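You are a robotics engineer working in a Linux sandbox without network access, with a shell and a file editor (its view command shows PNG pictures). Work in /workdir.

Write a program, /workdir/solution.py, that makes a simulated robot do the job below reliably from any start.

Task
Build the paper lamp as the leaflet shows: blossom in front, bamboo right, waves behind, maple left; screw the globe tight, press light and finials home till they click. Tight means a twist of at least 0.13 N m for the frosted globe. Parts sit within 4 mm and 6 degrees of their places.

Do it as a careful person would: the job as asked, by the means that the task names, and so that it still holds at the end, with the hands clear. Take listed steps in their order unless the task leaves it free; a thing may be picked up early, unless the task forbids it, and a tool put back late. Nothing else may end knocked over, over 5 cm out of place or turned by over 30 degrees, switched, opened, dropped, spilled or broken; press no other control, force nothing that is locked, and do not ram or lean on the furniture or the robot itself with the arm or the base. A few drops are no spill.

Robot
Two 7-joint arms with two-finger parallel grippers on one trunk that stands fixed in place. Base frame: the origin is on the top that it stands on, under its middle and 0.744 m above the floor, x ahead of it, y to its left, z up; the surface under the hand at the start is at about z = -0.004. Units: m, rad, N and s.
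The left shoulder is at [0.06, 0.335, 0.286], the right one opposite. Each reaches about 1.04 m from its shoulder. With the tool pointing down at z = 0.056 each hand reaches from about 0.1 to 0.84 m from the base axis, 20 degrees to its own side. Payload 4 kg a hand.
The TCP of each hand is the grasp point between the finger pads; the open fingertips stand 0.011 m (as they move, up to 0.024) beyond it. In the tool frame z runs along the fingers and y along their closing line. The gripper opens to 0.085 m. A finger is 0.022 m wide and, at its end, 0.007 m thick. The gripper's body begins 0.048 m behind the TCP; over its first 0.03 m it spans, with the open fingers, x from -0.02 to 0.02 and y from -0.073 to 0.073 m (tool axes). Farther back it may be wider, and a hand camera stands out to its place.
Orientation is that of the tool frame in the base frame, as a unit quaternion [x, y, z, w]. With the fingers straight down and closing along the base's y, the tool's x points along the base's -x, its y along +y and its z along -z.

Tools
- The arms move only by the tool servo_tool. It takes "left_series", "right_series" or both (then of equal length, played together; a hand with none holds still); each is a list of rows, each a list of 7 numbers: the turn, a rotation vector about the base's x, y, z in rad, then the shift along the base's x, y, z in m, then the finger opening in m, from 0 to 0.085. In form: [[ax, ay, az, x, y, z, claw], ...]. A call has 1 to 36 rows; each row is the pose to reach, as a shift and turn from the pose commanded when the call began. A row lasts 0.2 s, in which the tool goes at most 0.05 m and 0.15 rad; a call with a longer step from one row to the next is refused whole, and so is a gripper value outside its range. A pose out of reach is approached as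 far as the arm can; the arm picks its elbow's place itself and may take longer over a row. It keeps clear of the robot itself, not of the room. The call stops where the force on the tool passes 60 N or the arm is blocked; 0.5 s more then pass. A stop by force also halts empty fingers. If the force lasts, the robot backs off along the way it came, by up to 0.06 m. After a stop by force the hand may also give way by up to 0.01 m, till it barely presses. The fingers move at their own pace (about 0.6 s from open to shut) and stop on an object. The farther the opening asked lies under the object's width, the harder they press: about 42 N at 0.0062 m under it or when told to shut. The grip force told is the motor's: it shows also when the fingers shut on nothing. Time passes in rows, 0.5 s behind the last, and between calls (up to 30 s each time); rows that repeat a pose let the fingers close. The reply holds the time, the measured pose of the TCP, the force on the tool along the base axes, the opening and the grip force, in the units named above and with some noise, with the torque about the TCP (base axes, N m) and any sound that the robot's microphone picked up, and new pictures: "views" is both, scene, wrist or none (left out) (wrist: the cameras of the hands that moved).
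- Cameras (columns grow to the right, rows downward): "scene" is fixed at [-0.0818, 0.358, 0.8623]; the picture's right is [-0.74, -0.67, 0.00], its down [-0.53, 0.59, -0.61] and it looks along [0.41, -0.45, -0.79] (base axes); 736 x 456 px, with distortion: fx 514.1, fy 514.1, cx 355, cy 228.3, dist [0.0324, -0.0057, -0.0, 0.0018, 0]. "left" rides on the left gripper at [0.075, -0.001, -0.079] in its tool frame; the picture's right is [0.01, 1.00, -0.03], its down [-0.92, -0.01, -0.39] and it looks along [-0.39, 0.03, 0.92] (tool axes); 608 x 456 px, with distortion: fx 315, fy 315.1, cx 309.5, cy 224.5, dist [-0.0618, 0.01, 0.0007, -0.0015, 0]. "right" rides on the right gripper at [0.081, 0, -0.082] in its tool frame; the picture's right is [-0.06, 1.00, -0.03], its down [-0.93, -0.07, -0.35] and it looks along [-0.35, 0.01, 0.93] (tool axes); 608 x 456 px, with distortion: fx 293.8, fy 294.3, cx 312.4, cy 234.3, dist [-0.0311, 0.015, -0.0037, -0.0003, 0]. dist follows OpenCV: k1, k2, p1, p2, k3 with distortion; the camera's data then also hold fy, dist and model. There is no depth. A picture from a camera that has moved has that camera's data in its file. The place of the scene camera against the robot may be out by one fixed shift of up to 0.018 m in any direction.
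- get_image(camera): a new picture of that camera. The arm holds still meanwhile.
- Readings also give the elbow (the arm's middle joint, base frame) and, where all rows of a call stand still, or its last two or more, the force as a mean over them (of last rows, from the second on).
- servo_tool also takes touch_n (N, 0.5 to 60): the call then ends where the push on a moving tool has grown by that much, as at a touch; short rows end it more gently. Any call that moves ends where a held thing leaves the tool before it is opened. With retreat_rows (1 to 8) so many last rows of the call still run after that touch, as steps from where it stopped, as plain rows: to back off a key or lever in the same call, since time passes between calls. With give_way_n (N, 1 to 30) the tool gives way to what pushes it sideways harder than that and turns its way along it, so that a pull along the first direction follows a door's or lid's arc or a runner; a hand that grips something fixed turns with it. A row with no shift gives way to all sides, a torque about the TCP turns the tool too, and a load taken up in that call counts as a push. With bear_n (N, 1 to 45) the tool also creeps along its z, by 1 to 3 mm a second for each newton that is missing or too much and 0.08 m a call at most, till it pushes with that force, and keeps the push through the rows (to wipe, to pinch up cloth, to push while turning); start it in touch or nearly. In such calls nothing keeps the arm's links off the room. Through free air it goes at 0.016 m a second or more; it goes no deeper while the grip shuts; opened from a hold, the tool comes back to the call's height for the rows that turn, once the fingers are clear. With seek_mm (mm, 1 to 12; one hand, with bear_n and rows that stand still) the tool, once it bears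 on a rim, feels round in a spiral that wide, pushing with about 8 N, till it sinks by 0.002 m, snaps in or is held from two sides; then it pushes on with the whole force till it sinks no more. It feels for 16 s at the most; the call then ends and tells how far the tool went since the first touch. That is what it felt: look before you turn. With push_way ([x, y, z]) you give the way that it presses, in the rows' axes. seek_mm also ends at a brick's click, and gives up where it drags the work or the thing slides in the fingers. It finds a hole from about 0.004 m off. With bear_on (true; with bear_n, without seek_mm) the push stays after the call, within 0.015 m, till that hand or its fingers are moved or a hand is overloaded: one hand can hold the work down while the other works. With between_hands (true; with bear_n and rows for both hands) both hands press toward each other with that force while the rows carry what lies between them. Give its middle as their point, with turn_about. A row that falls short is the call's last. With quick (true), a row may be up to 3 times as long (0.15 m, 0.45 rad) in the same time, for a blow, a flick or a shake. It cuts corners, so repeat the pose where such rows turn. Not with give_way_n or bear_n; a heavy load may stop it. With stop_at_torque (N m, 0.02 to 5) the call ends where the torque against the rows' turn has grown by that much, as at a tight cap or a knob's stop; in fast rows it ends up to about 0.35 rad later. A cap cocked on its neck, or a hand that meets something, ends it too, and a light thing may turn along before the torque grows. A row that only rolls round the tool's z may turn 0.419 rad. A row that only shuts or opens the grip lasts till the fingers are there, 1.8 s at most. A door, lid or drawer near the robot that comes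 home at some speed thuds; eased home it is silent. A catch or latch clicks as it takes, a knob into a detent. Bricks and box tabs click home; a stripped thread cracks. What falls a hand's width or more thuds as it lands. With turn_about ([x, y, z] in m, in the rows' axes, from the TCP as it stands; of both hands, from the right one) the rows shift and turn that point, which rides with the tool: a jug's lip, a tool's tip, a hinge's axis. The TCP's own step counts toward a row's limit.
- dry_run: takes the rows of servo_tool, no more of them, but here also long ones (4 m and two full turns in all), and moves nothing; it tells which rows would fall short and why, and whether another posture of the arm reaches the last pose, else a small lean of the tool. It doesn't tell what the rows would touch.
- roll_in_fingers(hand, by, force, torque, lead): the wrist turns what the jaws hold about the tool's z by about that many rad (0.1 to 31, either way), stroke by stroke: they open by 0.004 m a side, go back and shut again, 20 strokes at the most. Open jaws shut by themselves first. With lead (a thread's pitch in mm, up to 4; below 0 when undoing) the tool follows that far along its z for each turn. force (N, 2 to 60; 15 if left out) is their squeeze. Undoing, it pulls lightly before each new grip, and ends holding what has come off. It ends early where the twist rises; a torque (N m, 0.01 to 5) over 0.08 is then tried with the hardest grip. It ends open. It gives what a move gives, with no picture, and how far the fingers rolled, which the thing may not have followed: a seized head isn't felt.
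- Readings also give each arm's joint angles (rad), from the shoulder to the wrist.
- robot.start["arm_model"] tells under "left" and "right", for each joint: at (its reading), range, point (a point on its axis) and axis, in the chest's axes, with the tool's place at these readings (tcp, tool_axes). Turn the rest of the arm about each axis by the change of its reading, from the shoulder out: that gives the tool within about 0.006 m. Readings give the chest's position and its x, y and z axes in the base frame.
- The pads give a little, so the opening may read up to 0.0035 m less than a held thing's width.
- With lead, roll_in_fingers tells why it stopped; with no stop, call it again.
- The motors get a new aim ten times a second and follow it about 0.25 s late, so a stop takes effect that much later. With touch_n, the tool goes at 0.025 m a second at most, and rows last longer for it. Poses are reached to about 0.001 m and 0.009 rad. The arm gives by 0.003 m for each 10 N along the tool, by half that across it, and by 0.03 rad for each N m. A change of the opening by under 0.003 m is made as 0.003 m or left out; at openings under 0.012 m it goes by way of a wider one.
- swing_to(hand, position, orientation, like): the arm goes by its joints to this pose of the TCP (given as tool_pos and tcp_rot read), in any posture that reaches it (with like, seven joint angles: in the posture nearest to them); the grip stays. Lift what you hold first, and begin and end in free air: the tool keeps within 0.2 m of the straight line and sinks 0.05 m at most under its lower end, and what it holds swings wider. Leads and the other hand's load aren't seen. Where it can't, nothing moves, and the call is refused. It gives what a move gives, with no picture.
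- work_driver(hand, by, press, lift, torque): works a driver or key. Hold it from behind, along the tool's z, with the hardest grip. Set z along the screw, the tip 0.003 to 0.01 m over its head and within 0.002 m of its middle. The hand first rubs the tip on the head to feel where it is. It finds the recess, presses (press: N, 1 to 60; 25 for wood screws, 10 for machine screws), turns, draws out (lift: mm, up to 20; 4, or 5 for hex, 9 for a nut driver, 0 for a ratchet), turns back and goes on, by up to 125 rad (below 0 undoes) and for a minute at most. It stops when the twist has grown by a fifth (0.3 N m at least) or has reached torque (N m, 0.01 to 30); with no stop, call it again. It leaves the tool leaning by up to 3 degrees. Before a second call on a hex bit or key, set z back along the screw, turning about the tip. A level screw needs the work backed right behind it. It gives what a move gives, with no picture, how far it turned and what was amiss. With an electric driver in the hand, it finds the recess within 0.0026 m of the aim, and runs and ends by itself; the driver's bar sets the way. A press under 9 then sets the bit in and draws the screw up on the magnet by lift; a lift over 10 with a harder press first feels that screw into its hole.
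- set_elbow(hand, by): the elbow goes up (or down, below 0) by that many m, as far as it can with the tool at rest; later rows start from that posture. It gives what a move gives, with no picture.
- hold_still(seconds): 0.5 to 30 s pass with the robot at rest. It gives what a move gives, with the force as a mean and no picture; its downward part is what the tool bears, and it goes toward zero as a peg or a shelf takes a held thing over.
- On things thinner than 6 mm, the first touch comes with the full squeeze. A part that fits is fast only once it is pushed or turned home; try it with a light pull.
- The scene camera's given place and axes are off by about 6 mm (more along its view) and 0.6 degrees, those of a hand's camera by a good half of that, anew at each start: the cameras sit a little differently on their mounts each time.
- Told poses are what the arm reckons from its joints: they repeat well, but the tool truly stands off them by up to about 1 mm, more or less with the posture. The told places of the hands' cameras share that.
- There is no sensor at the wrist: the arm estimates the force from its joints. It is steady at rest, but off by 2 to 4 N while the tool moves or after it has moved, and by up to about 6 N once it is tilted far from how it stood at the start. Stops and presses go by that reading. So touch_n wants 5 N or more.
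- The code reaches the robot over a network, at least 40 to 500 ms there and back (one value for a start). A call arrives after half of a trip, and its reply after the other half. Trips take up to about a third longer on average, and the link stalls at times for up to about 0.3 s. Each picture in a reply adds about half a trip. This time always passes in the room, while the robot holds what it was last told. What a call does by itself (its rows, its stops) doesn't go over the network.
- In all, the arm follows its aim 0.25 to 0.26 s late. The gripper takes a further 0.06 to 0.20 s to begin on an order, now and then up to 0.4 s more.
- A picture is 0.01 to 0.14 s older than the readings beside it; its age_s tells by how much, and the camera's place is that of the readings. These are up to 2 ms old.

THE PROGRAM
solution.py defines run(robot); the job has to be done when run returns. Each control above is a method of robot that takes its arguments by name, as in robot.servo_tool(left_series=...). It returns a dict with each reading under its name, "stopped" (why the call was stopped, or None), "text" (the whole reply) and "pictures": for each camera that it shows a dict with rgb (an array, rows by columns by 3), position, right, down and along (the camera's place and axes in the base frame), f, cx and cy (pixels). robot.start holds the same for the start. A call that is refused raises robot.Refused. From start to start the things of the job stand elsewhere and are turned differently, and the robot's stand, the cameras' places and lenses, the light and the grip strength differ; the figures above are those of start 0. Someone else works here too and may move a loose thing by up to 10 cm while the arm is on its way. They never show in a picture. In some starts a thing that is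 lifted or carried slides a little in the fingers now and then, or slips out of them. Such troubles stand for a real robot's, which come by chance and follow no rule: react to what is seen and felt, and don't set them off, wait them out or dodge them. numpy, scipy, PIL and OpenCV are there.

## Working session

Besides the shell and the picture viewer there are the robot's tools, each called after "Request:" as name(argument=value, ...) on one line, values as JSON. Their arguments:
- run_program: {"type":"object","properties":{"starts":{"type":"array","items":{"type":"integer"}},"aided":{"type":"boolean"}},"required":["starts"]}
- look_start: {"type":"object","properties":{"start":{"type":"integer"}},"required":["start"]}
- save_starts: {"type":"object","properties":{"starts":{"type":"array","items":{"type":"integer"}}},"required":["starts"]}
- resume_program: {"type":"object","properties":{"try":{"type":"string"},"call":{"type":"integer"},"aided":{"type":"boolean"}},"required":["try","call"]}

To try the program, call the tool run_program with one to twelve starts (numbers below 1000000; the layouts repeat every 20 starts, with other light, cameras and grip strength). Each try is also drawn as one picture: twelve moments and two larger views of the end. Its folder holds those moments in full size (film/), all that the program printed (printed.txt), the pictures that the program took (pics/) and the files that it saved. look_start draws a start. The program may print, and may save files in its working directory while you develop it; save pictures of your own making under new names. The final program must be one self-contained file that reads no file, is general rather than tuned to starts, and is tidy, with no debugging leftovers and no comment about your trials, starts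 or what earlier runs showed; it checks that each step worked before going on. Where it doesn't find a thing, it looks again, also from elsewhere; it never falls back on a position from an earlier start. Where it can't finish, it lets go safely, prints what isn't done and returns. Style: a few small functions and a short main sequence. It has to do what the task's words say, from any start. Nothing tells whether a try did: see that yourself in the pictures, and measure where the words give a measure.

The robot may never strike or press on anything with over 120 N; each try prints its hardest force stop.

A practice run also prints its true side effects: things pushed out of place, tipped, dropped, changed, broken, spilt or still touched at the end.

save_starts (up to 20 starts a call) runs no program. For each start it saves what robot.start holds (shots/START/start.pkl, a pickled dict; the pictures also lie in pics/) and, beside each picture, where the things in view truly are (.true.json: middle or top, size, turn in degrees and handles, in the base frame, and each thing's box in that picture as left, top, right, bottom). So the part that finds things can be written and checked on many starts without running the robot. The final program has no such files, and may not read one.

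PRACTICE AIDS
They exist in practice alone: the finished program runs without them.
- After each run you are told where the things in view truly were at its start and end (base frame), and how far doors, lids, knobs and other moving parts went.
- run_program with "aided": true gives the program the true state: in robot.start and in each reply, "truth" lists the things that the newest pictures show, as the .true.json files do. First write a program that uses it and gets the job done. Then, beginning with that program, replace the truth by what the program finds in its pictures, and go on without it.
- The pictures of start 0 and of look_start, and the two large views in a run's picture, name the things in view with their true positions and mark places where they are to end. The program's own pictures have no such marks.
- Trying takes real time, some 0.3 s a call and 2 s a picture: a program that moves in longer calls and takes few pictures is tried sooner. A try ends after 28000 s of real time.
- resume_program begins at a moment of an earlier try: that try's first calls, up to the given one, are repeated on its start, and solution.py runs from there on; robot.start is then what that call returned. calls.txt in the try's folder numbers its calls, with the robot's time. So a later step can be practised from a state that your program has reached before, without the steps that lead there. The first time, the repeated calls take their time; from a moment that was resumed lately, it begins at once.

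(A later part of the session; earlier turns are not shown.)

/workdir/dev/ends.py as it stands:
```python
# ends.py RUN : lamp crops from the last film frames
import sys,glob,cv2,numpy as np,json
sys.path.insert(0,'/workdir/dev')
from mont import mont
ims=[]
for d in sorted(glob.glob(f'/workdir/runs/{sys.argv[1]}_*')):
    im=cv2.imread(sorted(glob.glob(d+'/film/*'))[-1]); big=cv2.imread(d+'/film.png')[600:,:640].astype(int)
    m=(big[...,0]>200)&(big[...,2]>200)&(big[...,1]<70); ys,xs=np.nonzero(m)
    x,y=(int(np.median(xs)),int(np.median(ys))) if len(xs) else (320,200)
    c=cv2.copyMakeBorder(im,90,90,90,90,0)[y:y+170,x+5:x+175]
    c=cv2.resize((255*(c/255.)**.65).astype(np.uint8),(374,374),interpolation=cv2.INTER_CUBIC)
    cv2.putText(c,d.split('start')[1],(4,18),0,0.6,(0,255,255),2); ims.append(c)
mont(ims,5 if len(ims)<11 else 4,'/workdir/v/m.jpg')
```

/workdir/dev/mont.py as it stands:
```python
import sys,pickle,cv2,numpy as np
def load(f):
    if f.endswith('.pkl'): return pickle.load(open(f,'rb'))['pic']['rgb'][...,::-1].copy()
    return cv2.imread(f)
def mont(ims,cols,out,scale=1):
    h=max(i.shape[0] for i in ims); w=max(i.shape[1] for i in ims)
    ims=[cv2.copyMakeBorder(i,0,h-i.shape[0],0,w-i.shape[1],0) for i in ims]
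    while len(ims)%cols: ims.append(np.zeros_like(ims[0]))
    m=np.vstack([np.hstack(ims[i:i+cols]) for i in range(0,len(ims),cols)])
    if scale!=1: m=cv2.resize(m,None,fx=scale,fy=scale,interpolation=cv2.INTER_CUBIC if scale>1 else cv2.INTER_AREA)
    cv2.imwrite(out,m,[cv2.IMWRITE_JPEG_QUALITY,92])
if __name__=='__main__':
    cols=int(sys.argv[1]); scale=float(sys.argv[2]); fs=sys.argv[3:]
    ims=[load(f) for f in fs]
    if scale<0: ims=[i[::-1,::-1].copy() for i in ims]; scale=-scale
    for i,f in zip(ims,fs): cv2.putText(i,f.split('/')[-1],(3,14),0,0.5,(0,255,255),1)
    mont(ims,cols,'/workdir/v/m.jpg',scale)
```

Request:
run_program(starts=[939,931,920,921,922,923,924,925,926,927,928,929])

```text
start 939: the program ran to its end; ended at 1521 s after 742 calls; force stops 0; side effects: none; picture: runs/041_start939/film.png
truly, at the start (base frame, m): lamp base middle [0.29, -0.029, 0.007], turned -80.0 degrees; grooved post middle [0.432, 0.203, 0.08], turned 105.0 degrees; grooved post middle [0.445, 0.153, 0.08], turned 105.0 degrees; grooved post middle [0.337, 0.187, 0.08], turned 106.0 degrees; grooved post middle [0.377, 0.135, 0.08], turned 105.0 degrees; lacquered slat middle [0.308, -0.333, 0.014], turned 97.0 degrees; blossom panel middle [0.425, -0.318, 0.047], turned -83.0 degrees; lacquered slat middle [0.274, -0.21, 0.014], turned 90.0 degrees; bamboo panel middle [0.503, -0.308, 0.047], turned 97.0 degrees; lacquered slat middle [0.34, -0.318, 0.014], turned 107.0 degrees; wave panel middle [0.489, -0.192, 0.047], turned -83.0 degrees; lacquered slat middle [0.344, -0.211, 0.014], turned 97.0 degrees; maple panel middle [0.409, -0.202, 0.047], turned -83.0 degrees; top frame middle [0.373, 0.285, 0.021], turned 105.0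 degrees; battery light middle [0.279, 0.226, 0.016], turned -23.0 degrees; frosted globe middle [0.285, 0.151, 0.014], turned -40.0 degrees
truly, at the end (base frame, m): lamp base middle [0.29, -0.029, 0.007], turned -80.0 degrees; grooved post middle [0.252, -0.084, 0.084], turned -170.0 degrees; grooved post middle [0.235, 0.009, 0.084], turned -170.0 degrees; grooved post middle [0.328, 0.026, 0.084], turned 100.0 degrees; lacquered slat middle [0.281, 0.017, 0.037], turned -170.0 degrees; blossom panel middle [0.243, -0.038, 0.099], turned -80.0 degrees; lacquered slat middle [0.298, -0.076, 0.037], turned 10.0 degrees; bamboo panel middle [0.298, -0.076, 0.099], turned 10.0 degrees; lacquered slat middle [0.336, -0.021, 0.037], turned 100.0 degrees; wave panel middle [0.336, -0.021, 0.099], turned -80.0 degrees; lacquered slat middle [0.243, -0.038, 0.037], turned -80.0 degrees; maple panel middle [0.281, 0.017, 0.099], turned -170.0 degrees; top frame middle [0.29, -0.029, 0.17], turned 100.0 degrees; battery light middle [0.29, -0.029, 0.03], turned 5.0 degrees; frosted globe middle [0.29, -0.029, 0.071], turned 130.0 degrees; brass finial middle [0.235, 0.009, 0.166], turned -87.0 degrees

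start 931: the program ran to its end; ended at 1628 s after 705 calls; force stops 0; side effects: none; picture: runs/041_start931/film.png
truly, at the start (base frame, m): lamp base middle [0.258, -0.203, 0.011], turned -98.0 degrees; grooved post middle [0.444, 0.007, 0.084], turned 93.0 degrees; grooved post middle [0.447, -0.045, 0.084], turned 93.0 degrees; grooved post middle [0.349, -0.014, 0.084], turned 103.0 degrees; grooved post middle [0.376, -0.049, 0.084], turned 93.0 degrees; lacquered slat middle [0.24, -0.53, 0.018], turned 93.0 degrees; blossom panel middle [0.373, -0.522, 0.05], turned -89.0 degrees; lacquered slat middle [0.236, -0.423, 0.018], turned 88.0 degrees; bamboo panel middle [0.369, -0.404, 0.05], turned 91.0 degrees; lacquered slat middle [0.285, -0.536, 0.018], turned 78.0 degrees; wave panel middle [0.454, -0.52, 0.05], turned -89.0 degrees; lacquered slat middle [0.304, -0.406, 0.018], turned 91.0 degrees; maple panel middle [0.451, -0.402, 0.05], turned -89.0 degrees; top frame middle [0.402, 0.1, 0.024], turned 93.0 degrees; battery light middle [0.301, 0.112, 0.03], turned -88.0 degrees; frosted globe middle [0.298, 0.026, 0.018], turned -73.0 degrees
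truly, at the end (base frame, m): lamp base middle [0.258, -0.202, 0.011], turned -98.0 degrees; grooved post middle [0.204, -0.242, 0.088], turned 172.0 degrees; grooved post middle [0.218, -0.148, 0.088], turned 172.0 degrees; grooved post middle [0.311, -0.162, 0.088], turned 172.0 degrees; grooved post middle [0.298, -0.256, 0.088], turned -8.0 degrees; lacquered slat middle [0.211, -0.195, 0.04], turned -98.0 degrees; blossom panel middle [0.211, -0.196, 0.103], turned -98.0 degrees; lacquered slat middle [0.265, -0.155, 0.04], turned -8.0 degrees; bamboo panel middle [0.25, -0.249, 0.103], turned -9.0 degrees; lacquered slat middle [0.251, -0.249, 0.04], turned -8.0 degrees; wave panel middle [0.305, -0.21, 0.103], turned -98.0 degrees; maple panel middle [0.264, -0.155, 0.103], turned 171.0 degrees; top frame middle [0.257, -0.202, 0.174], turned -98.0 degrees; battery light middle [0.258, -0.202, 0.033], turned 121.0 degrees; frosted globe middle [0.258, -0.203, 0.075], turned 81.0 degrees; brass finial middle [0.298, -0.256, 0.171], turned 147.0 degrees

start 920: the program ran to its end; ended at 1352 s after 616 calls; force stops 0; side effects: none; picture: runs/041_start920/film.png
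truly, at the start (base frame, m): lamp base middle [0.282, -0.053, 0.011], turned -92.0 degrees; grooved post middle [0.404, 0.182, 0.087], turned 103.0 degrees; grooved post middle [0.416, 0.129, 0.087], turned 103.0 degrees; grooved post middle [0.332, 0.166, 0.087], turned 104.0 degrees; grooved post middle [0.32, 0.102, 0.087], turned 120.0 degrees; lacquered slat middle [0.317, -0.378, 0.018], turned 101.0 degrees; blossom panel middle [0.438, -0.355, 0.052], turned -79.0 degrees; lacquered slat middle [0.294, -0.257, 0.018], turned 101.0 degrees; bamboo panel middle [0.414, -0.234, 0.052], turned 101.0 degrees; lacquered slat middle [0.358, -0.386, 0.018], turned 97.0 degrees; wave panel middle [0.521, -0.339, 0.052], turned -79.0 degrees; lacquered slat middle [0.347, -0.247, 0.018], turned -79.0 degrees; maple panel middle [0.497, -0.218, 0.052], turned 101.0 degrees; top frame middle [0.347, 0.271, 0.025], turned 103.0 degrees; battery light middle [0.264, 0.221, 0.03], turned 92.0 degrees; frosted globe middle [0.252, 0.272, 0.028], turned 166.0 degrees
truly, at the end (base frame, m): lamp base middle [0.282, -0.053, 0.011], turned -92.0 degrees; grooved post middle [0.231, -0.101, 0.091], turned 178.0 degrees; grooved post middle [0.235, -0.002, 0.091], turned -2.0 degrees; grooved post middle [0.33, -0.105, 0.091], turned -92.0 degrees; grooved post middle [0.333, -0.006, 0.091], turned -92.0 degrees; lacquered slat middle [0.332, -0.055, 0.042], turned 88.0 degrees; blossom panel middle [0.233, -0.052, 0.108], turned -92.0 degrees; lacquered slat middle [0.284, -0.004, 0.042], turned -2.0 degrees; bamboo panel middle [0.281, -0.103, 0.108], turned -2.0 degrees; lacquered slat middle [0.233, -0.051, 0.042], turned 88.0 degrees; wave panel middle [0.331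, -0.055, 0.108], turned -92.0 degrees; lacquered slat middle [0.281, -0.102, 0.042], turned 178.0 degrees; maple panel middle [0.284, -0.004, 0.108], turned -2.0 degrees; top frame middle [0.282, -0.054, 0.181], turned 88.0 degrees; frosted globe middle [0.282, -0.053, 0.078], turned 45.0 degrees; brass finial middle [0.235, -0.002, 0.178], turned 46.0 degrees

start 921: the program ran to its end; ended at 1666 s after 708 calls; force stops 0; side effects: none; picture: runs/041_start921/film.png
truly, at the start (base frame, m): lamp base middle [0.283, 0.028, 0.007], turned -93.0 degrees; grooved post middle [0.425, 0.226, 0.08], turned 97.0 degrees; grooved post middle [0.431, 0.174, 0.08], turned 97.0 degrees; grooved post middle [0.354, 0.217, 0.08], turned 97.0 degrees; grooved post middle [0.361, 0.165, 0.08], turned 97.0 degrees; lacquered slat middle [0.343, -0.287, 0.014], turned 112.0 degrees; blossom panel middle [0.453, -0.243, 0.047], turned -68.0 degrees; lacquered slat middle [0.299, -0.178, 0.014], turned 112.0 degrees; bamboo panel middle [0.41, -0.134, 0.047], turned -68.0 degrees; lacquered slat middle [0.406, -0.263, 0.014], turned 108.0 degrees; wave panel middle [0.528, -0.213, 0.047], turned -68.0 degrees; lacquered slat middle [0.348, -0.158, 0.014], turned 112.0 degrees; maple panel middle [0.484, -0.104, 0.047], turned -68.0 degrees; top frame middle [0.376, 0.315, 0.021], turned 96.0 degrees; frosted globe middle [0.273, 0.2, 0.015], turned -69.0 degrees; brass finial middle [0.246, 0.286, 0.009], turned -6.0 degrees
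truly, at the end (base frame, m): lamp base middle [0.283, 0.029, 0.007], turned -93.0 degrees; grooved post middle [0.233, -0.016, 0.084], turned 177.0 degrees; grooved post middle [0.239, 0.079, 0.084], turned 87.0 degrees; grooved post middle [0.328, -0.021, 0.084], turned -4.0 degrees; grooved post middle [0.333, 0.073, 0.084], turned -3.0 degrees; lacquered slat middle [0.28, -0.018, 0.037], turned 177.0 degrees; blossom panel middle [0.236, 0.031, 0.1], turned -94.0 degrees; lacquered slat middle [0.236, 0.031, 0.037], turned 87.0 degrees; bamboo panel middle [0.28, -0.018, 0.1], turned 177.0 degrees; lacquered slat middle [0.286, 0.076, 0.037], turned 177.0 degrees; wave panel middle [0.331, 0.026, 0.1], turned -93.0 degrees; lacquered slat middle [0.33, 0.026, 0.037], turned -93.0 degrees; maple panel middle [0.286, 0.076, 0.1], turned 177.0 degrees; top frame middle [0.283, 0.029, 0.17], turned 87.0 degrees; battery light middle [0.283, 0.029, 0.03], turned -60.0 degrees; frosted globe middle [0.283, 0.029, 0.071], turned 66.0 degrees

start 922: the program ran to its end; ended at 1825 s after 758 calls; force stops 0; side effects: none; picture: runs/041_start922/film.png
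truly, at the start (base frame, m): lamp base middle [0.259, -0.101, 0.009], turned -83.0 degrees; grooved post middle [0.408, 0.069, 0.083], turned 88.0 degrees; grooved post middle [0.407, 0.017, 0.083], turned 88.0 degrees; grooved post middle [0.337, 0.071, 0.083], turned 88.0 degrees; grooved post middle [0.335, 0.019, 0.083], turned 88.0 degrees; lacquered slat middle [0.277, -0.381, 0.016], turned 96.0 degrees; blossom panel middle [0.379, -0.376, 0.049], turned -82.0 degrees; lacquered slat middle [0.228, -0.268, 0.016], turned 97.0 degrees; bamboo panel middle [0.363, -0.259, 0.049], turned -82.0 degrees; lacquered slat middle [0.313, -0.385, 0.016], turned 98.0 degrees; wave panel middle [0.46, -0.365, 0.049], turned -82.0 degrees; lacquered slat middle [0.269, -0.273, 0.016], turned 116.0 degrees; maple panel middle [0.442, -0.249, 0.049], turned 98.0 degrees; top frame middle [0.374, 0.165, 0.023], turned -90.0 degrees; battery light middle [0.263, 0.062, 0.018], turned 100.0 degrees; frosted globe middle [0.258, 0.171, 0.017], turned -131.0 degrees
truly, at the end (base frame, m): lamp base middle [0.259, -0.102, 0.009], turned -83.0 degrees; grooved post middle [0.217, -0.155, 0.087], turned 7.0 degrees; grooved post middle [0.205, -0.06, 0.087], turned 7.0 degrees; grooved post middle [0.312, -0.143, 0.087], turned -173.0 degrees; grooved post middle [0.3, -0.048, 0.087], turned -83.0 degrees; lacquered slat middle [0.306, -0.096, 0.039], turned -83.0 degrees; blossom panel middle [0.212, -0.107, 0.102], turned -83.0 degrees; lacquered slat middle [0.211, -0.107, 0.039], turned 97.0 degrees; bamboo panel middle [0.265, -0.149, 0.102], turned -173.0 degrees; lacquered slat middle [0.253, -0.054, 0.039], turned -173.0 degrees; wave panel middle [0.306, -0.095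, 0.102], turned -83.0 degrees; lacquered slat middle [0.265, -0.149, 0.039], turned 7.0 degrees; maple panel middle [0.253, -0.054, 0.102], turned 7.0 degrees; top frame middle [0.259, -0.102, 0.173], turned -83.0 degrees; battery light middle [0.259, -0.102, 0.032], turned -15.0 degrees; frosted globe middle [0.259, -0.101, 0.074], turned 166.0 degrees

start 923: the program ran to its end; ended at 1498 s after 671 calls; force stops 0; side effects: none; picture: runs/041_start923/film.png
truly, at the start (base frame, m): lamp base middle [0.331, -0.07, 0.016], turned -89.0 degrees; grooved post middle [0.512, 0.11, 0.097], turned 87.0 degrees; grooved post middle [0.509, 0.052, 0.097], turned 87.0 degrees; grooved post middle [0.432, 0.114, 0.097], turned 87.0 degrees; grooved post middle [0.43, 0.056, 0.097], turned 87.0 degrees; lacquered slat middle [0.243, -0.379, 0.023], turned 89.0 degrees; blossom panel middle [0.392, -0.379, 0.059], turned -93.0 degrees; lacquered slat middle [0.267, -0.242, 0.023], turned 87.0 degrees; bamboo panel middle [0.399, -0.248, 0.059], turned -93.0 degrees; lacquered slat middle [0.307, -0.389, 0.023], turned 87.0 degrees; wave panel middle [0.482, -0.384, 0.059], turned -93.0 degrees; lacquered slat middle [0.312, -0.246, 0.023], turned 89.0 degrees; maple panel middle [0.488, -0.253, 0.059], turned -93.0 degrees; top frame middle [0.478, 0.223, 0.03], turned 87.0 degrees; battery light middle [0.369, 0.245, 0.025], turned -60.0 degrees; frosted globe middle [0.353, 0.14, 0.024], turned 77.0 degrees
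truly, at the end (base frame, m): lamp base middle [0.331, -0.07, 0.016], turned -89.0 degrees; grooved post middle [0.279, -0.124, 0.101], turned 1.0 degrees; grooved post middle [0.277, -0.018, 0.101], turned 91.0 degrees; grooved post middle [0.383, -0.016, 0.101], turned -179.0 degrees; lacquered slat middle [0.33, -0.017, 0.048], turned -179.0 degrees; blossom panel middle [0.279, -0.071, 0.119], turned -89.0 degrees; bamboo panel middle [0.332, -0.123, 0.119], turned 1.0 degrees; lacquered slat middle [0.332, -0.123, 0.048], turned 1.0 degrees; wave panel middle [0.384, -0.069, 0.119], turned -89.0 degrees; lacquered slat middle [0.278, -0.071, 0.048], turned 91.0 degrees; maple panel middle [0.331, -0.017, 0.119], turned -179.0 degrees; top frame middle [0.332, -0.07, 0.198], turned 91.0 degrees; battery light middle [0.331, -0.07, 0.041], turned -34.0 degrees; frosted globe middle [0.332, -0.07, 0.087], turned 5.0 degrees; brass finial middle [0.277, -0.018, 0.194], turned -175.0 degrees; brass finial middle [0.279, -0.124, 0.194], turned -162.0 degrees

start 924: the program ran to its end; ended at 1288 s after 653 calls; force stops 0; side effects: none; picture: runs/041_start924/film.png
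truly, at the start (base frame, m): lamp base middle [0.227, -0.058, 0.012], turned 4.0 degrees; grooved post middle [0.411, 0.139, 0.092], turned 95.0 degrees; grooved post middle [0.415, 0.082, 0.092], turned 95.0 degrees; grooved post middle [0.333, 0.132, 0.092], turned 95.0 degrees; grooved post middle [0.338, 0.075, 0.092], turned 95.0 degrees; blossom panel middle [0.337, -0.34, 0.055], turned -86.0 degrees; lacquered slat middle [0.198, -0.222, 0.019], turned 94.0 degrees; bamboo panel middle [0.329, -0.212, 0.055], turned 94.0 degrees; lacquered slat middle [0.243, -0.338, 0.019], turned 93.0 degrees; wave panel middle [0.425, -0.333, 0.055], turned -86.0 degrees; lacquered slat middle [0.255, -0.217, 0.019], turned 94.0 degrees; maple panel middle [0.416, -0.205, 0.055], turned -86.0 degrees; top frame middle [0.361, 0.239, 0.026], turned 95.0 degrees; battery light middle [0.261, 0.246, 0.032], turned -72.0 degrees; frosted globe middle [0.257, 0.098, 0.02], turned -134.0 degrees; brass finial middle [0.177, 0.246, 0.014], turned 10.0 degrees
truly, at the end (base frame, m): lamp base middle [0.227, -0.058, 0.012], turned 4.0 degrees; grooved post middle [0.178, -0.113, 0.096], turned -176.0 degrees; grooved post middle [0.172, -0.009, 0.096], turned 4.0 degrees; grooved post middle [0.282, -0.106, 0.096], turned -176.0 degrees; blossom panel middle [0.175, -0.061, 0.113], turned -86.0 degrees; lacquered slat middle [0.279, -0.055, 0.044], turned 94.0 degrees; bamboo panel middle [0.23, -0.11, 0.113], turned 3.0 degrees; lacquered slat middle [0.175, -0.061, 0.044], turned -86.0 degrees; wave panel middle [0.279, -0.054, 0.113], turned -86.0 degrees; lacquered slat middle [0.23, -0.11, 0.044], turned 4.0 degrees; top frame middle [0.226, -0.058, 0.19], turned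 93.0 degrees; battery light middle [0.227, -0.058, 0.036], turned -20.0 degrees; frosted globe middle [0.227, -0.058, 0.081], turned -61.0 degrees; brass finial middle [0.282, -0.106, 0.186], turned 59.0 degrees; brass finial middle [0.178, -0.113, 0.186], turned -147.0 degrees; cleanser bottle middle [0.393, -0.567, 0.091], turned 164.0 degrees

start 925: the program ran to its end; ended at 1407 s after 611 calls; force stops 0; side effects: none; picture: runs/041_start925/film.png
truly, at the start (base frame, m): lamp base middle [0.344, -0.097, 0.01], turned -88.0 degrees; grooved post middle [0.44, 0.127, 0.087], turned 100.0 degrees; grooved post middle [0.421, 0.071, 0.087], turned 85.0 degrees; grooved post middle [0.367, 0.114, 0.087], turned 100.0 degrees; grooved post middle [0.376, 0.06, 0.087], turned -169.0 degrees; lacquered slat middle [0.335, -0.405, 0.017], turned 105.0 degrees; blossom panel middle [0.455, -0.372, 0.052], turned -75.0 degrees; lacquered slat middle [0.302, -0.286, 0.017], turned 105.0 degrees; bamboo panel middle [0.535, -0.35, 0.052], turned 105.0 degrees; lacquered slat middle [0.369, -0.397, 0.017], turned 98.0 degrees; wave panel middle [0.421, -0.253, 0.052], turned 105.0 degrees; lacquered slat middle [0.333, -0.271, 0.017], turned 100.0 degrees; maple panel middle [0.503, -0.231, 0.052], turned 105.0 degrees; top frame middle [0.385, 0.218, 0.024], turned -170.0 degrees; battery light middle [0.279, 0.218, 0.03], turned -43.0 degrees; frosted globe middle [0.319, 0.077, 0.018], turned 44.0 degrees
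truly, at the end (base frame, m): lamp base middle [0.344, -0.097, 0.01], turned -88.0 degrees; grooved post middle [0.296, -0.148, 0.091], turned 2.0 degrees; grooved post middle [0.293, -0.048, 0.091], turned 2.0 degrees; grooved post middle [0.396, -0.145, 0.091], turned -179.0 degrees; grooved post middle [0.393, -0.046, 0.091], turned 2.0 degrees; lacquered slat middle [0.346, -0.147, 0.041], turned -178.0 degrees; blossom panel middle [0.295, -0.098, 0.108], turned -89.0 degrees; lacquered slat middle [0.343, -0.047, 0.041], turned 2.0 degrees; bamboo panel middle [0.345, -0.146, 0.108], turned 1.0 degrees; lacquered slat middle [0.295, -0.098, 0.041], turned 91.0 degrees; wave panel middle [0.325, -0.25, 0.013], turned 92.0 degrees; lacquered slat middle [0.394, -0.095, 0.041], turned 92.0 degrees; maple panel middle [0.394, -0.095, 0.108], turned 92.0 degrees; top frame middle [0.385, 0.218, 0.024], turned -170.0 degrees; battery light middle [0.344, -0.097, 0.034], turned -85.0 degrees; frosted globe middle [0.345, -0.097, 0.078], turned -66.0 degrees
Stopped: no hand can get at the panel. Not done: panel (maple), frame (0), finial (0), finial (1), finial (2), finial (3)

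start 926: the program ran to its end; ended at 1598 s after 731 calls; force stops 0; side effects: none; picture: runs/041_start926/film.png
truly, at the start (base frame, m): lamp base middle [0.286, 0.011, 0.01], turned -94.0 degrees; grooved post middle [0.493, 0.187, 0.087], turned 87.0 degrees; grooved post middle [0.49, 0.133, 0.087], turned 87.0 degrees; grooved post middle [0.418, 0.19, 0.087], turned 87.0 degrees; grooved post middle [0.416, 0.136, 0.087], turned 87.0 degrees; lacquered slat middle [0.251, -0.298, 0.017], turned 97.0 degrees; blossom panel middle [0.387, -0.277, 0.051], turned -86.0 degrees; lacquered slat middle [0.255, -0.163, 0.017], turned 94.0 degrees; bamboo panel middle [0.379, -0.154, 0.051], turned -86.0 degrees; lacquered slat middle [0.318, -0.282, 0.017], turned -86.0 degrees; wave panel middle [0.47, -0.272, 0.051], turned 94.0 degrees; lacquered slat middle [0.309, -0.159, 0.017], turned 94.0 degrees; maple panel middle [0.463, -0.149, 0.051], turned -86.0 degrees; top frame middle [0.458, 0.28, 0.024], turned -92.0 degrees; battery light middle [0.338, 0.325, 0.019], turned 58.0 degrees; frosted globe middle [0.33, 0.242, 0.018], turned -21.0 degrees
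truly, at the end (base frame, m): lamp base middle [0.286, 0.011, 0.01], turned -94.0 degrees; grooved post middle [0.233, -0.034, 0.091], turned 176.0 degrees; grooved post middle [0.24, 0.064, 0.091], turned -4.0 degrees; grooved post middle [0.332, -0.042, 0.091], turned 176.0 degrees; grooved post middle [0.34, 0.057, 0.091], turned 85.0 degrees; lacquered slat middle [0.282, -0.038, 0.041], turned -4.0 degrees; blossom panel middle [0.237, 0.015, 0.107], turned -94.0 degrees; lacquered slat middle [0.237, 0.015, 0.041], turned 85.0 degrees; bamboo panel middle [0.282, -0.039, 0.107], turned 175.0 degrees; wave panel middle [0.336, 0.007, 0.107], turned 86.0 degrees; lacquered slat middle [0.29, 0.06, 0.041], turned -4.0 degrees; maple panel middle [0.29, 0.061, 0.107], turned 175.0 degrees; top frame middle [0.286, 0.011, 0.181], turned -95.0 degrees; battery light middle [0.286, 0.011, 0.034], turned 32.0 degrees; frosted globe middle [0.286, 0.011, 0.077], turned -91.0 degrees; brass finial middle [0.339, 0.057, 0.177], turned 82.0 degrees

start 927: the program ran to its end; ended at 1552 s after 656 calls; force stops 0; side effects: none; picture: runs/041_start927/film.png
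truly, at the start (base frame, m): lamp base middle [0.237, -0.143, 0.009], turned -76.0 degrees; grooved post middle [0.374, 0.107, 0.081], turned 108.0 degrees; grooved post middle [0.392, 0.058, 0.081], turned 110.0 degrees; grooved post middle [0.308, 0.083, 0.081], turned 110.0 degrees; grooved post middle [0.326, 0.035, 0.081], turned 110.0 degrees; lacquered slat middle [0.341, -0.39, 0.016], turned 115.0 degrees; blossom panel middle [0.441, -0.359, 0.048], turned -66.0 degrees; lacquered slat middle [0.298, -0.276, 0.016], turned 127.0 degrees; bamboo panel middle [0.393, -0.254, 0.048], turned -66.0 degrees; lacquered slat middle [0.381, -0.386, 0.016], turned -66.0 degrees; wave panel middle [0.513, -0.326, 0.048], turned -66.0 degrees; lacquered slat middle [0.336, -0.262, 0.016], turned 116.0 degrees; maple panel middle [0.466, -0.221, 0.048], turned -66.0 degrees; top frame middle [0.308, 0.182, 0.022], turned 110.0 degrees; battery light middle [0.197, 0.176, 0.018], turned 14.0 degrees; frosted globe middle [0.233, 0.131, 0.025], turned 162.0 degrees
truly, at the end (base frame, m): lamp base middle [0.236, -0.143, 0.009], turned -77.0 degrees; grooved post middle [0.271, -0.086, 0.085], turned -167.0 degrees; grooved post middle [0.18, -0.108, 0.085], turned 104.0 degrees; grooved post middle [0.293, -0.177, 0.085], turned 14.0 degrees; grooved post middle [0.201, -0.199, 0.085], turned -167.0 degrees; lacquered slat middle [0.191, -0.153, 0.038], turned 103.0 degrees; blossom panel middle [0.191, -0.153, 0.1], turned -77.0 degrees; lacquered slat middle [0.282, -0.132, 0.038], turned 103.0 degrees; bamboo panel middle [0.248, -0.188, 0.1], turned -167.0 degrees; lacquered slat middle [0.226, -0.097, 0.038], turned 13.0 degrees; wave panel middle [0.282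, -0.132, 0.1], turned -77.0 degrees; maple panel middle [0.226, -0.097, 0.1], turned -167.0 degrees; top frame middle [0.237, -0.143, 0.17], turned 103.0 degrees; battery light middle [0.236, -0.143, 0.031], turned -135.0 degrees; frosted globe middle [0.236, -0.143, 0.072], turned -90.0 degrees; brass finial middle [0.18, -0.108, 0.166], turned -109.0 degrees

start 928: the program ran to its end; ended at 1383 s after 659 calls; force stops 0; side effects: none; picture: runs/041_start928/film.png
truly, at the start (base frame, m): lamp base middle [0.326, -0.196, 0.006], turned -163.0 degrees; grooved post middle [0.491, -0.008, 0.078], turned 95.0 degrees; grooved post middle [0.496, -0.059, 0.078], turned 95.0 degrees; grooved post middle [0.421, -0.015, 0.078], turned 95.0 degrees; grooved post middle [0.426, -0.066, 0.078], turned 95.0 degrees; lacquered slat middle [0.238, -0.536, 0.013], turned 94.0 degrees; blossom panel middle [0.355, -0.527, 0.045], turned -86.0 degrees; lacquered slat middle [0.229, -0.42, 0.013], turned -86.0 degrees; bamboo panel middle [0.346, -0.411, 0.045], turned -86.0 degrees; lacquered slat middle [0.272, -0.524, 0.013], turned 90.0 degrees; wave panel middle [0.434, -0.521, 0.045], turned -86.0 degrees; lacquered slat middle [0.281, -0.416, 0.013], turned -86.0 degrees; maple panel middle [0.424, -0.406, 0.045], turned 94.0 degrees; top frame middle [0.446, 0.082, 0.019], turned 95.0 degrees; battery light middle [0.33, 0.113, 0.025], turned 157.0 degrees; frosted globe middle [0.379, -0.058, 0.014], turned 113.0 degrees
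truly, at the end (base frame, m): lamp base middle [0.325, -0.194, 0.006], turned -163.0 degrees; grooved post middle [0.267, -0.164, 0.082], turned 107.0 degrees; grooved post middle [0.295, -0.253, 0.082], turned -73.0 degrees; grooved post middle [0.356, -0.136, 0.082], turned 17.0 degrees; grooved post middle [0.384, -0.225, 0.082], turned 107.0 degrees; lacquered slat middle [0.34, -0.239, 0.035], turned 17.0 degrees; blossom panel middle [0.281, -0.208, 0.098], turned -73.0 degrees; lacquered slat middle [0.312, -0.15, 0.035], turned -163.0 degrees; bamboo panel middle [0.34, -0.239, 0.098], turned 17.0 degrees; lacquered slat middle [0.37, -0.181, 0.035], turned -73.0 degrees; wave panel middle [0.371, -0.18, 0.098], turned -73.0 degrees; lacquered slat middle [0.281, -0.208, 0.035], turned 107.0 degrees; maple panel middle [0.312, -0.15, 0.098], turned 17.0 degrees; top frame middle [0.325, -0.195, 0.167], turned 107.0 degrees; frosted globe middle [0.326, -0.195, 0.069], turned 142.0 degrees; brass finial middle [0.267, -0.164, 0.164], turned 89.0 degrees

start 929: the program ran to its end; ended at 1356 s after 698 calls; force stops 0; side effects: none; picture: runs/041_start929/film.png
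truly, at the start (base frame, m): lamp base middle [0.256, -0.104, 0.005], turned -89.0 degrees; grooved post middle [0.447, 0.053, 0.077], turned 78.0 degrees; grooved post middle [0.437, 0.003, 0.077], turned 78.0 degrees; grooved post middle [0.378, 0.068, 0.077], turned 78.0 degrees; grooved post middle [0.368, 0.017, 0.077], turned 78.0 degrees; lacquered slat middle [0.177, -0.39, 0.011], turned 83.0 degrees; lacquered slat middle [0.18, -0.274, 0.011], turned 82.0 degrees; bamboo panel middle [0.297, -0.29, 0.044], turned -98.0 degrees; lacquered slat middle [0.226, -0.402, 0.011], turned 83.0 degrees; wave panel middle [0.358, -0.417, 0.044], turned 82.0 degrees; lacquered slat middle [0.232, -0.281, 0.011], turned 82.0 degrees; maple panel middle [0.375, -0.301, 0.044], turned 82.0 degrees; top frame middle [0.423, 0.148, 0.018], turned 74.0 degrees; battery light middle [0.334, 0.171, 0.023], turned -126.0 degrees; frosted globe middle [0.289, 0.151, 0.012], turned 113.0 degrees; brass finial middle [0.285, 0.229, 0.006], turned 107.0 degrees
truly, at the end (base frame, m): lamp base middle [0.254, -0.105, 0.005], turned -89.0 degrees; grooved post middle [0.207, -0.153, 0.081], turned -179.0 degrees; grooved post middle [0.206, -0.059, 0.081], turned -179.0 degrees; grooved post middle [0.3, -0.058, 0.081], turned 1.0 degrees; blossom panel middle [0.207, -0.106, 0.096], turned 91.0 degrees; lacquered slat middle [0.207, -0.106, 0.034], turned -89.0 degrees; bamboo panel middle [0.255, -0.152, 0.096], turned 1.0 degrees; lacquered slat middle [0.254, -0.058, 0.034], turned -179.0 degrees; wave panel middle [0.301, -0.104, 0.096], turned 91.0 degrees; lacquered slat middle [0.255, -0.152, 0.034], turned -179.0 degrees; maple panel middle [0.253, -0.058, 0.096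], turned 1.0 degrees; top frame middle [0.254, -0.105, 0.166], turned -89.0 degrees; battery light middle [0.254, -0.105, 0.027], turned -178.0 degrees; frosted globe middle [0.254, -0.105, 0.068], turned 20.0 degrees; brass finial middle [0.207, -0.059, 0.163], turned 149.0 degrees; brass finial middle [0.3, -0.058, 0.163], turned -64.0 degrees
```

```bash
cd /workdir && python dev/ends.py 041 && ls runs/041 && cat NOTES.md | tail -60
```

```text
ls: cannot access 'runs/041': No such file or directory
```

View /workdir/v/m.jpg

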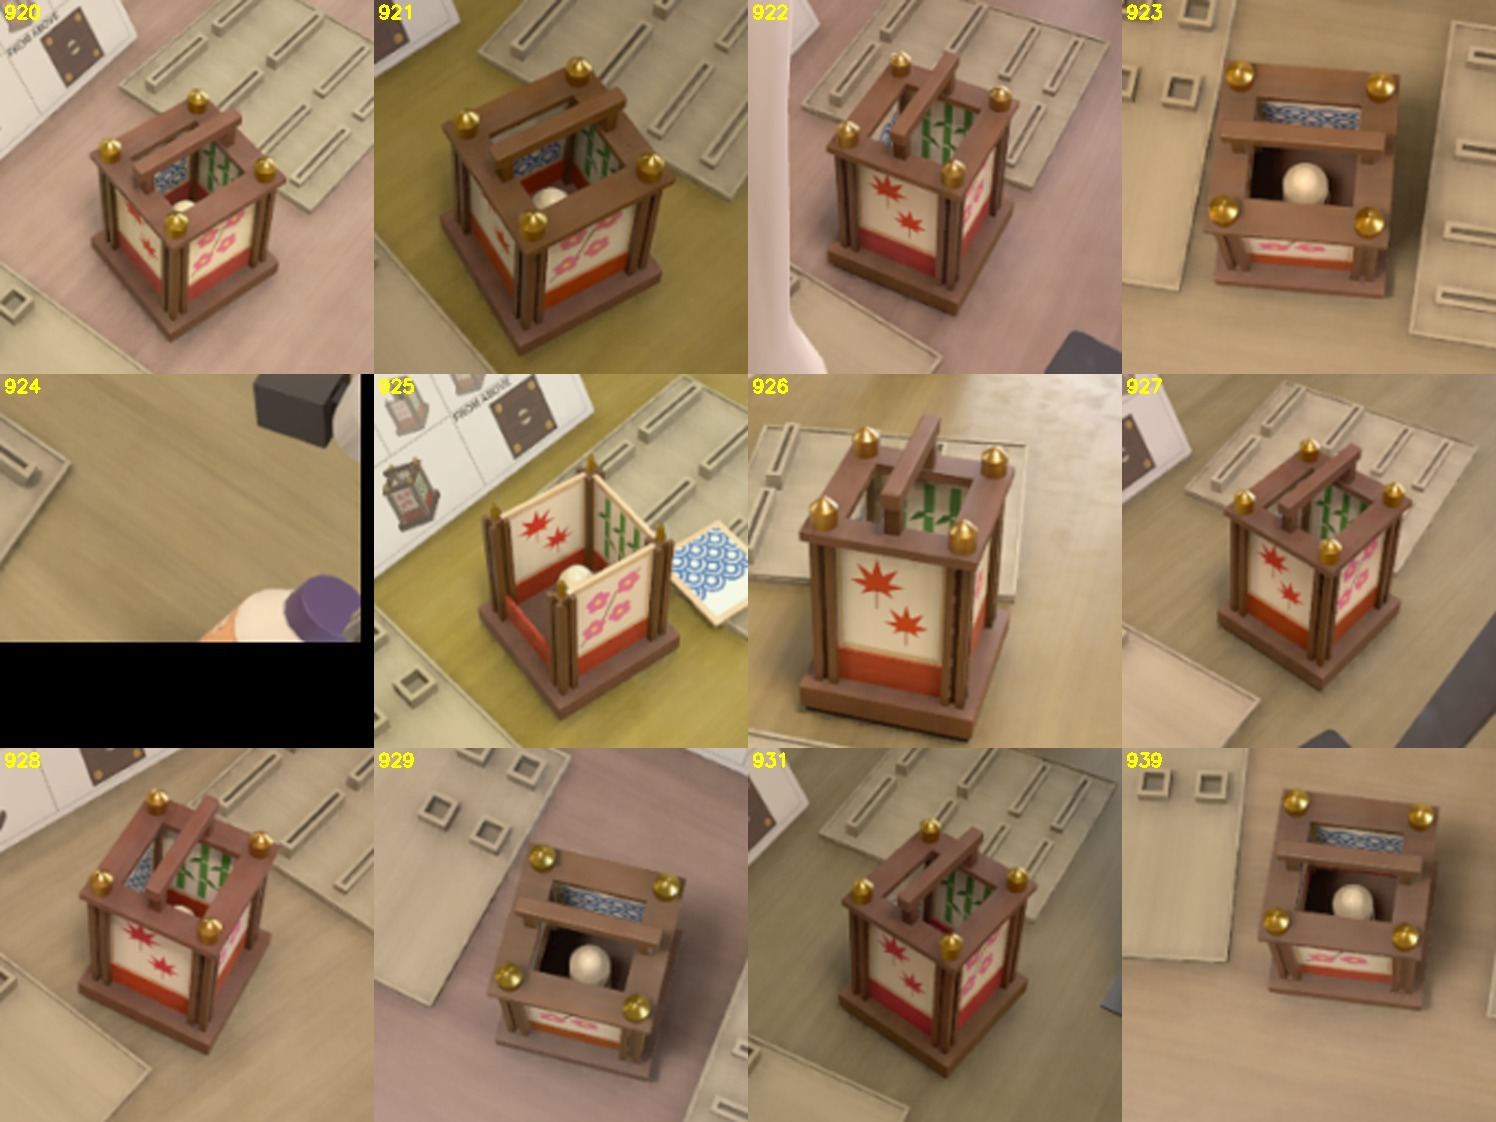

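```bash
cd /workdir && ls; cat dev/ends.py; cat dev/path.py
```

```text
bak
dev
pics
runs
shots
solution.py
start0
v
# ends.py RUN : lamp crops from the last film frames
import sys,glob,cv2,numpy as np,json
sys.path.insert(0,'/workdir/dev')
from mont import mont
ims=[]
for d in sorted(glob.glob(f'/workdir/runs/{sys.argv[1]}_*')):
    im=cv2.imread(sorted(glob.glob(d+'/film/*'))[-1]); big=cv2.imread(d+'/film.png')[600:,:640].astype(int)
    m=(big[...,0]>200)&(big[...,2]>200)&(big[...,1]<70); ys,xs=np.nonzero(m)
    x,y=(int(np.median(xs)),int(np.median(ys))) if len(xs) else (320,200)
    c=cv2.copyMakeBorder(im,90,90,90,90,0)[y:y+170,x+5:x+175]
    c=cv2.resize((255*(c/255.)**.65).astype(np.uint8),(374,374),interpolation=cv2.INTER_CUBIC)
    cv2.putText(c,d.split('start')[1],(4,18),0,0.6,(0,255,255),2); ims.append(c)
mont(ims,5 if len(ims)<11 else 4,'/workdir/v/m.jpg')
# path.py run/start : where the pictures of an unaided run were taken (TCP, mm)
from h import *
import json
run=sys.argv[1].replace('/','_start'); C=lambda f: (lambda d: Pose(d['position'],Rotation.from_matrix(np.array([d['right'],d['down'],d['along']]).T).as_matrix()))(json.load(open(f)))
M={s:Pose(Rb.start[s+'_tool_pos'],down()).inv@C(f'/workdir/runs/{run}/pics/000_{s}.json') for s in('left','right')}; last=0
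for f in sorted(glob.glob(f'/workdir/runs/{run}/pics/*t.json'))[2:]:
    n,s=os.path.basename(f)[:-5].split('_'); t=C(f)@M[s].inv
    print(f"{n}{s[0]}({t.p[0]*100:.0f},{t.p[1]*100:.0f},{t.p[2]*100:.0f})" if t.p[2]<0.225 or int(n)-last>14 else '.',end=''); last=int(n)
print()
```

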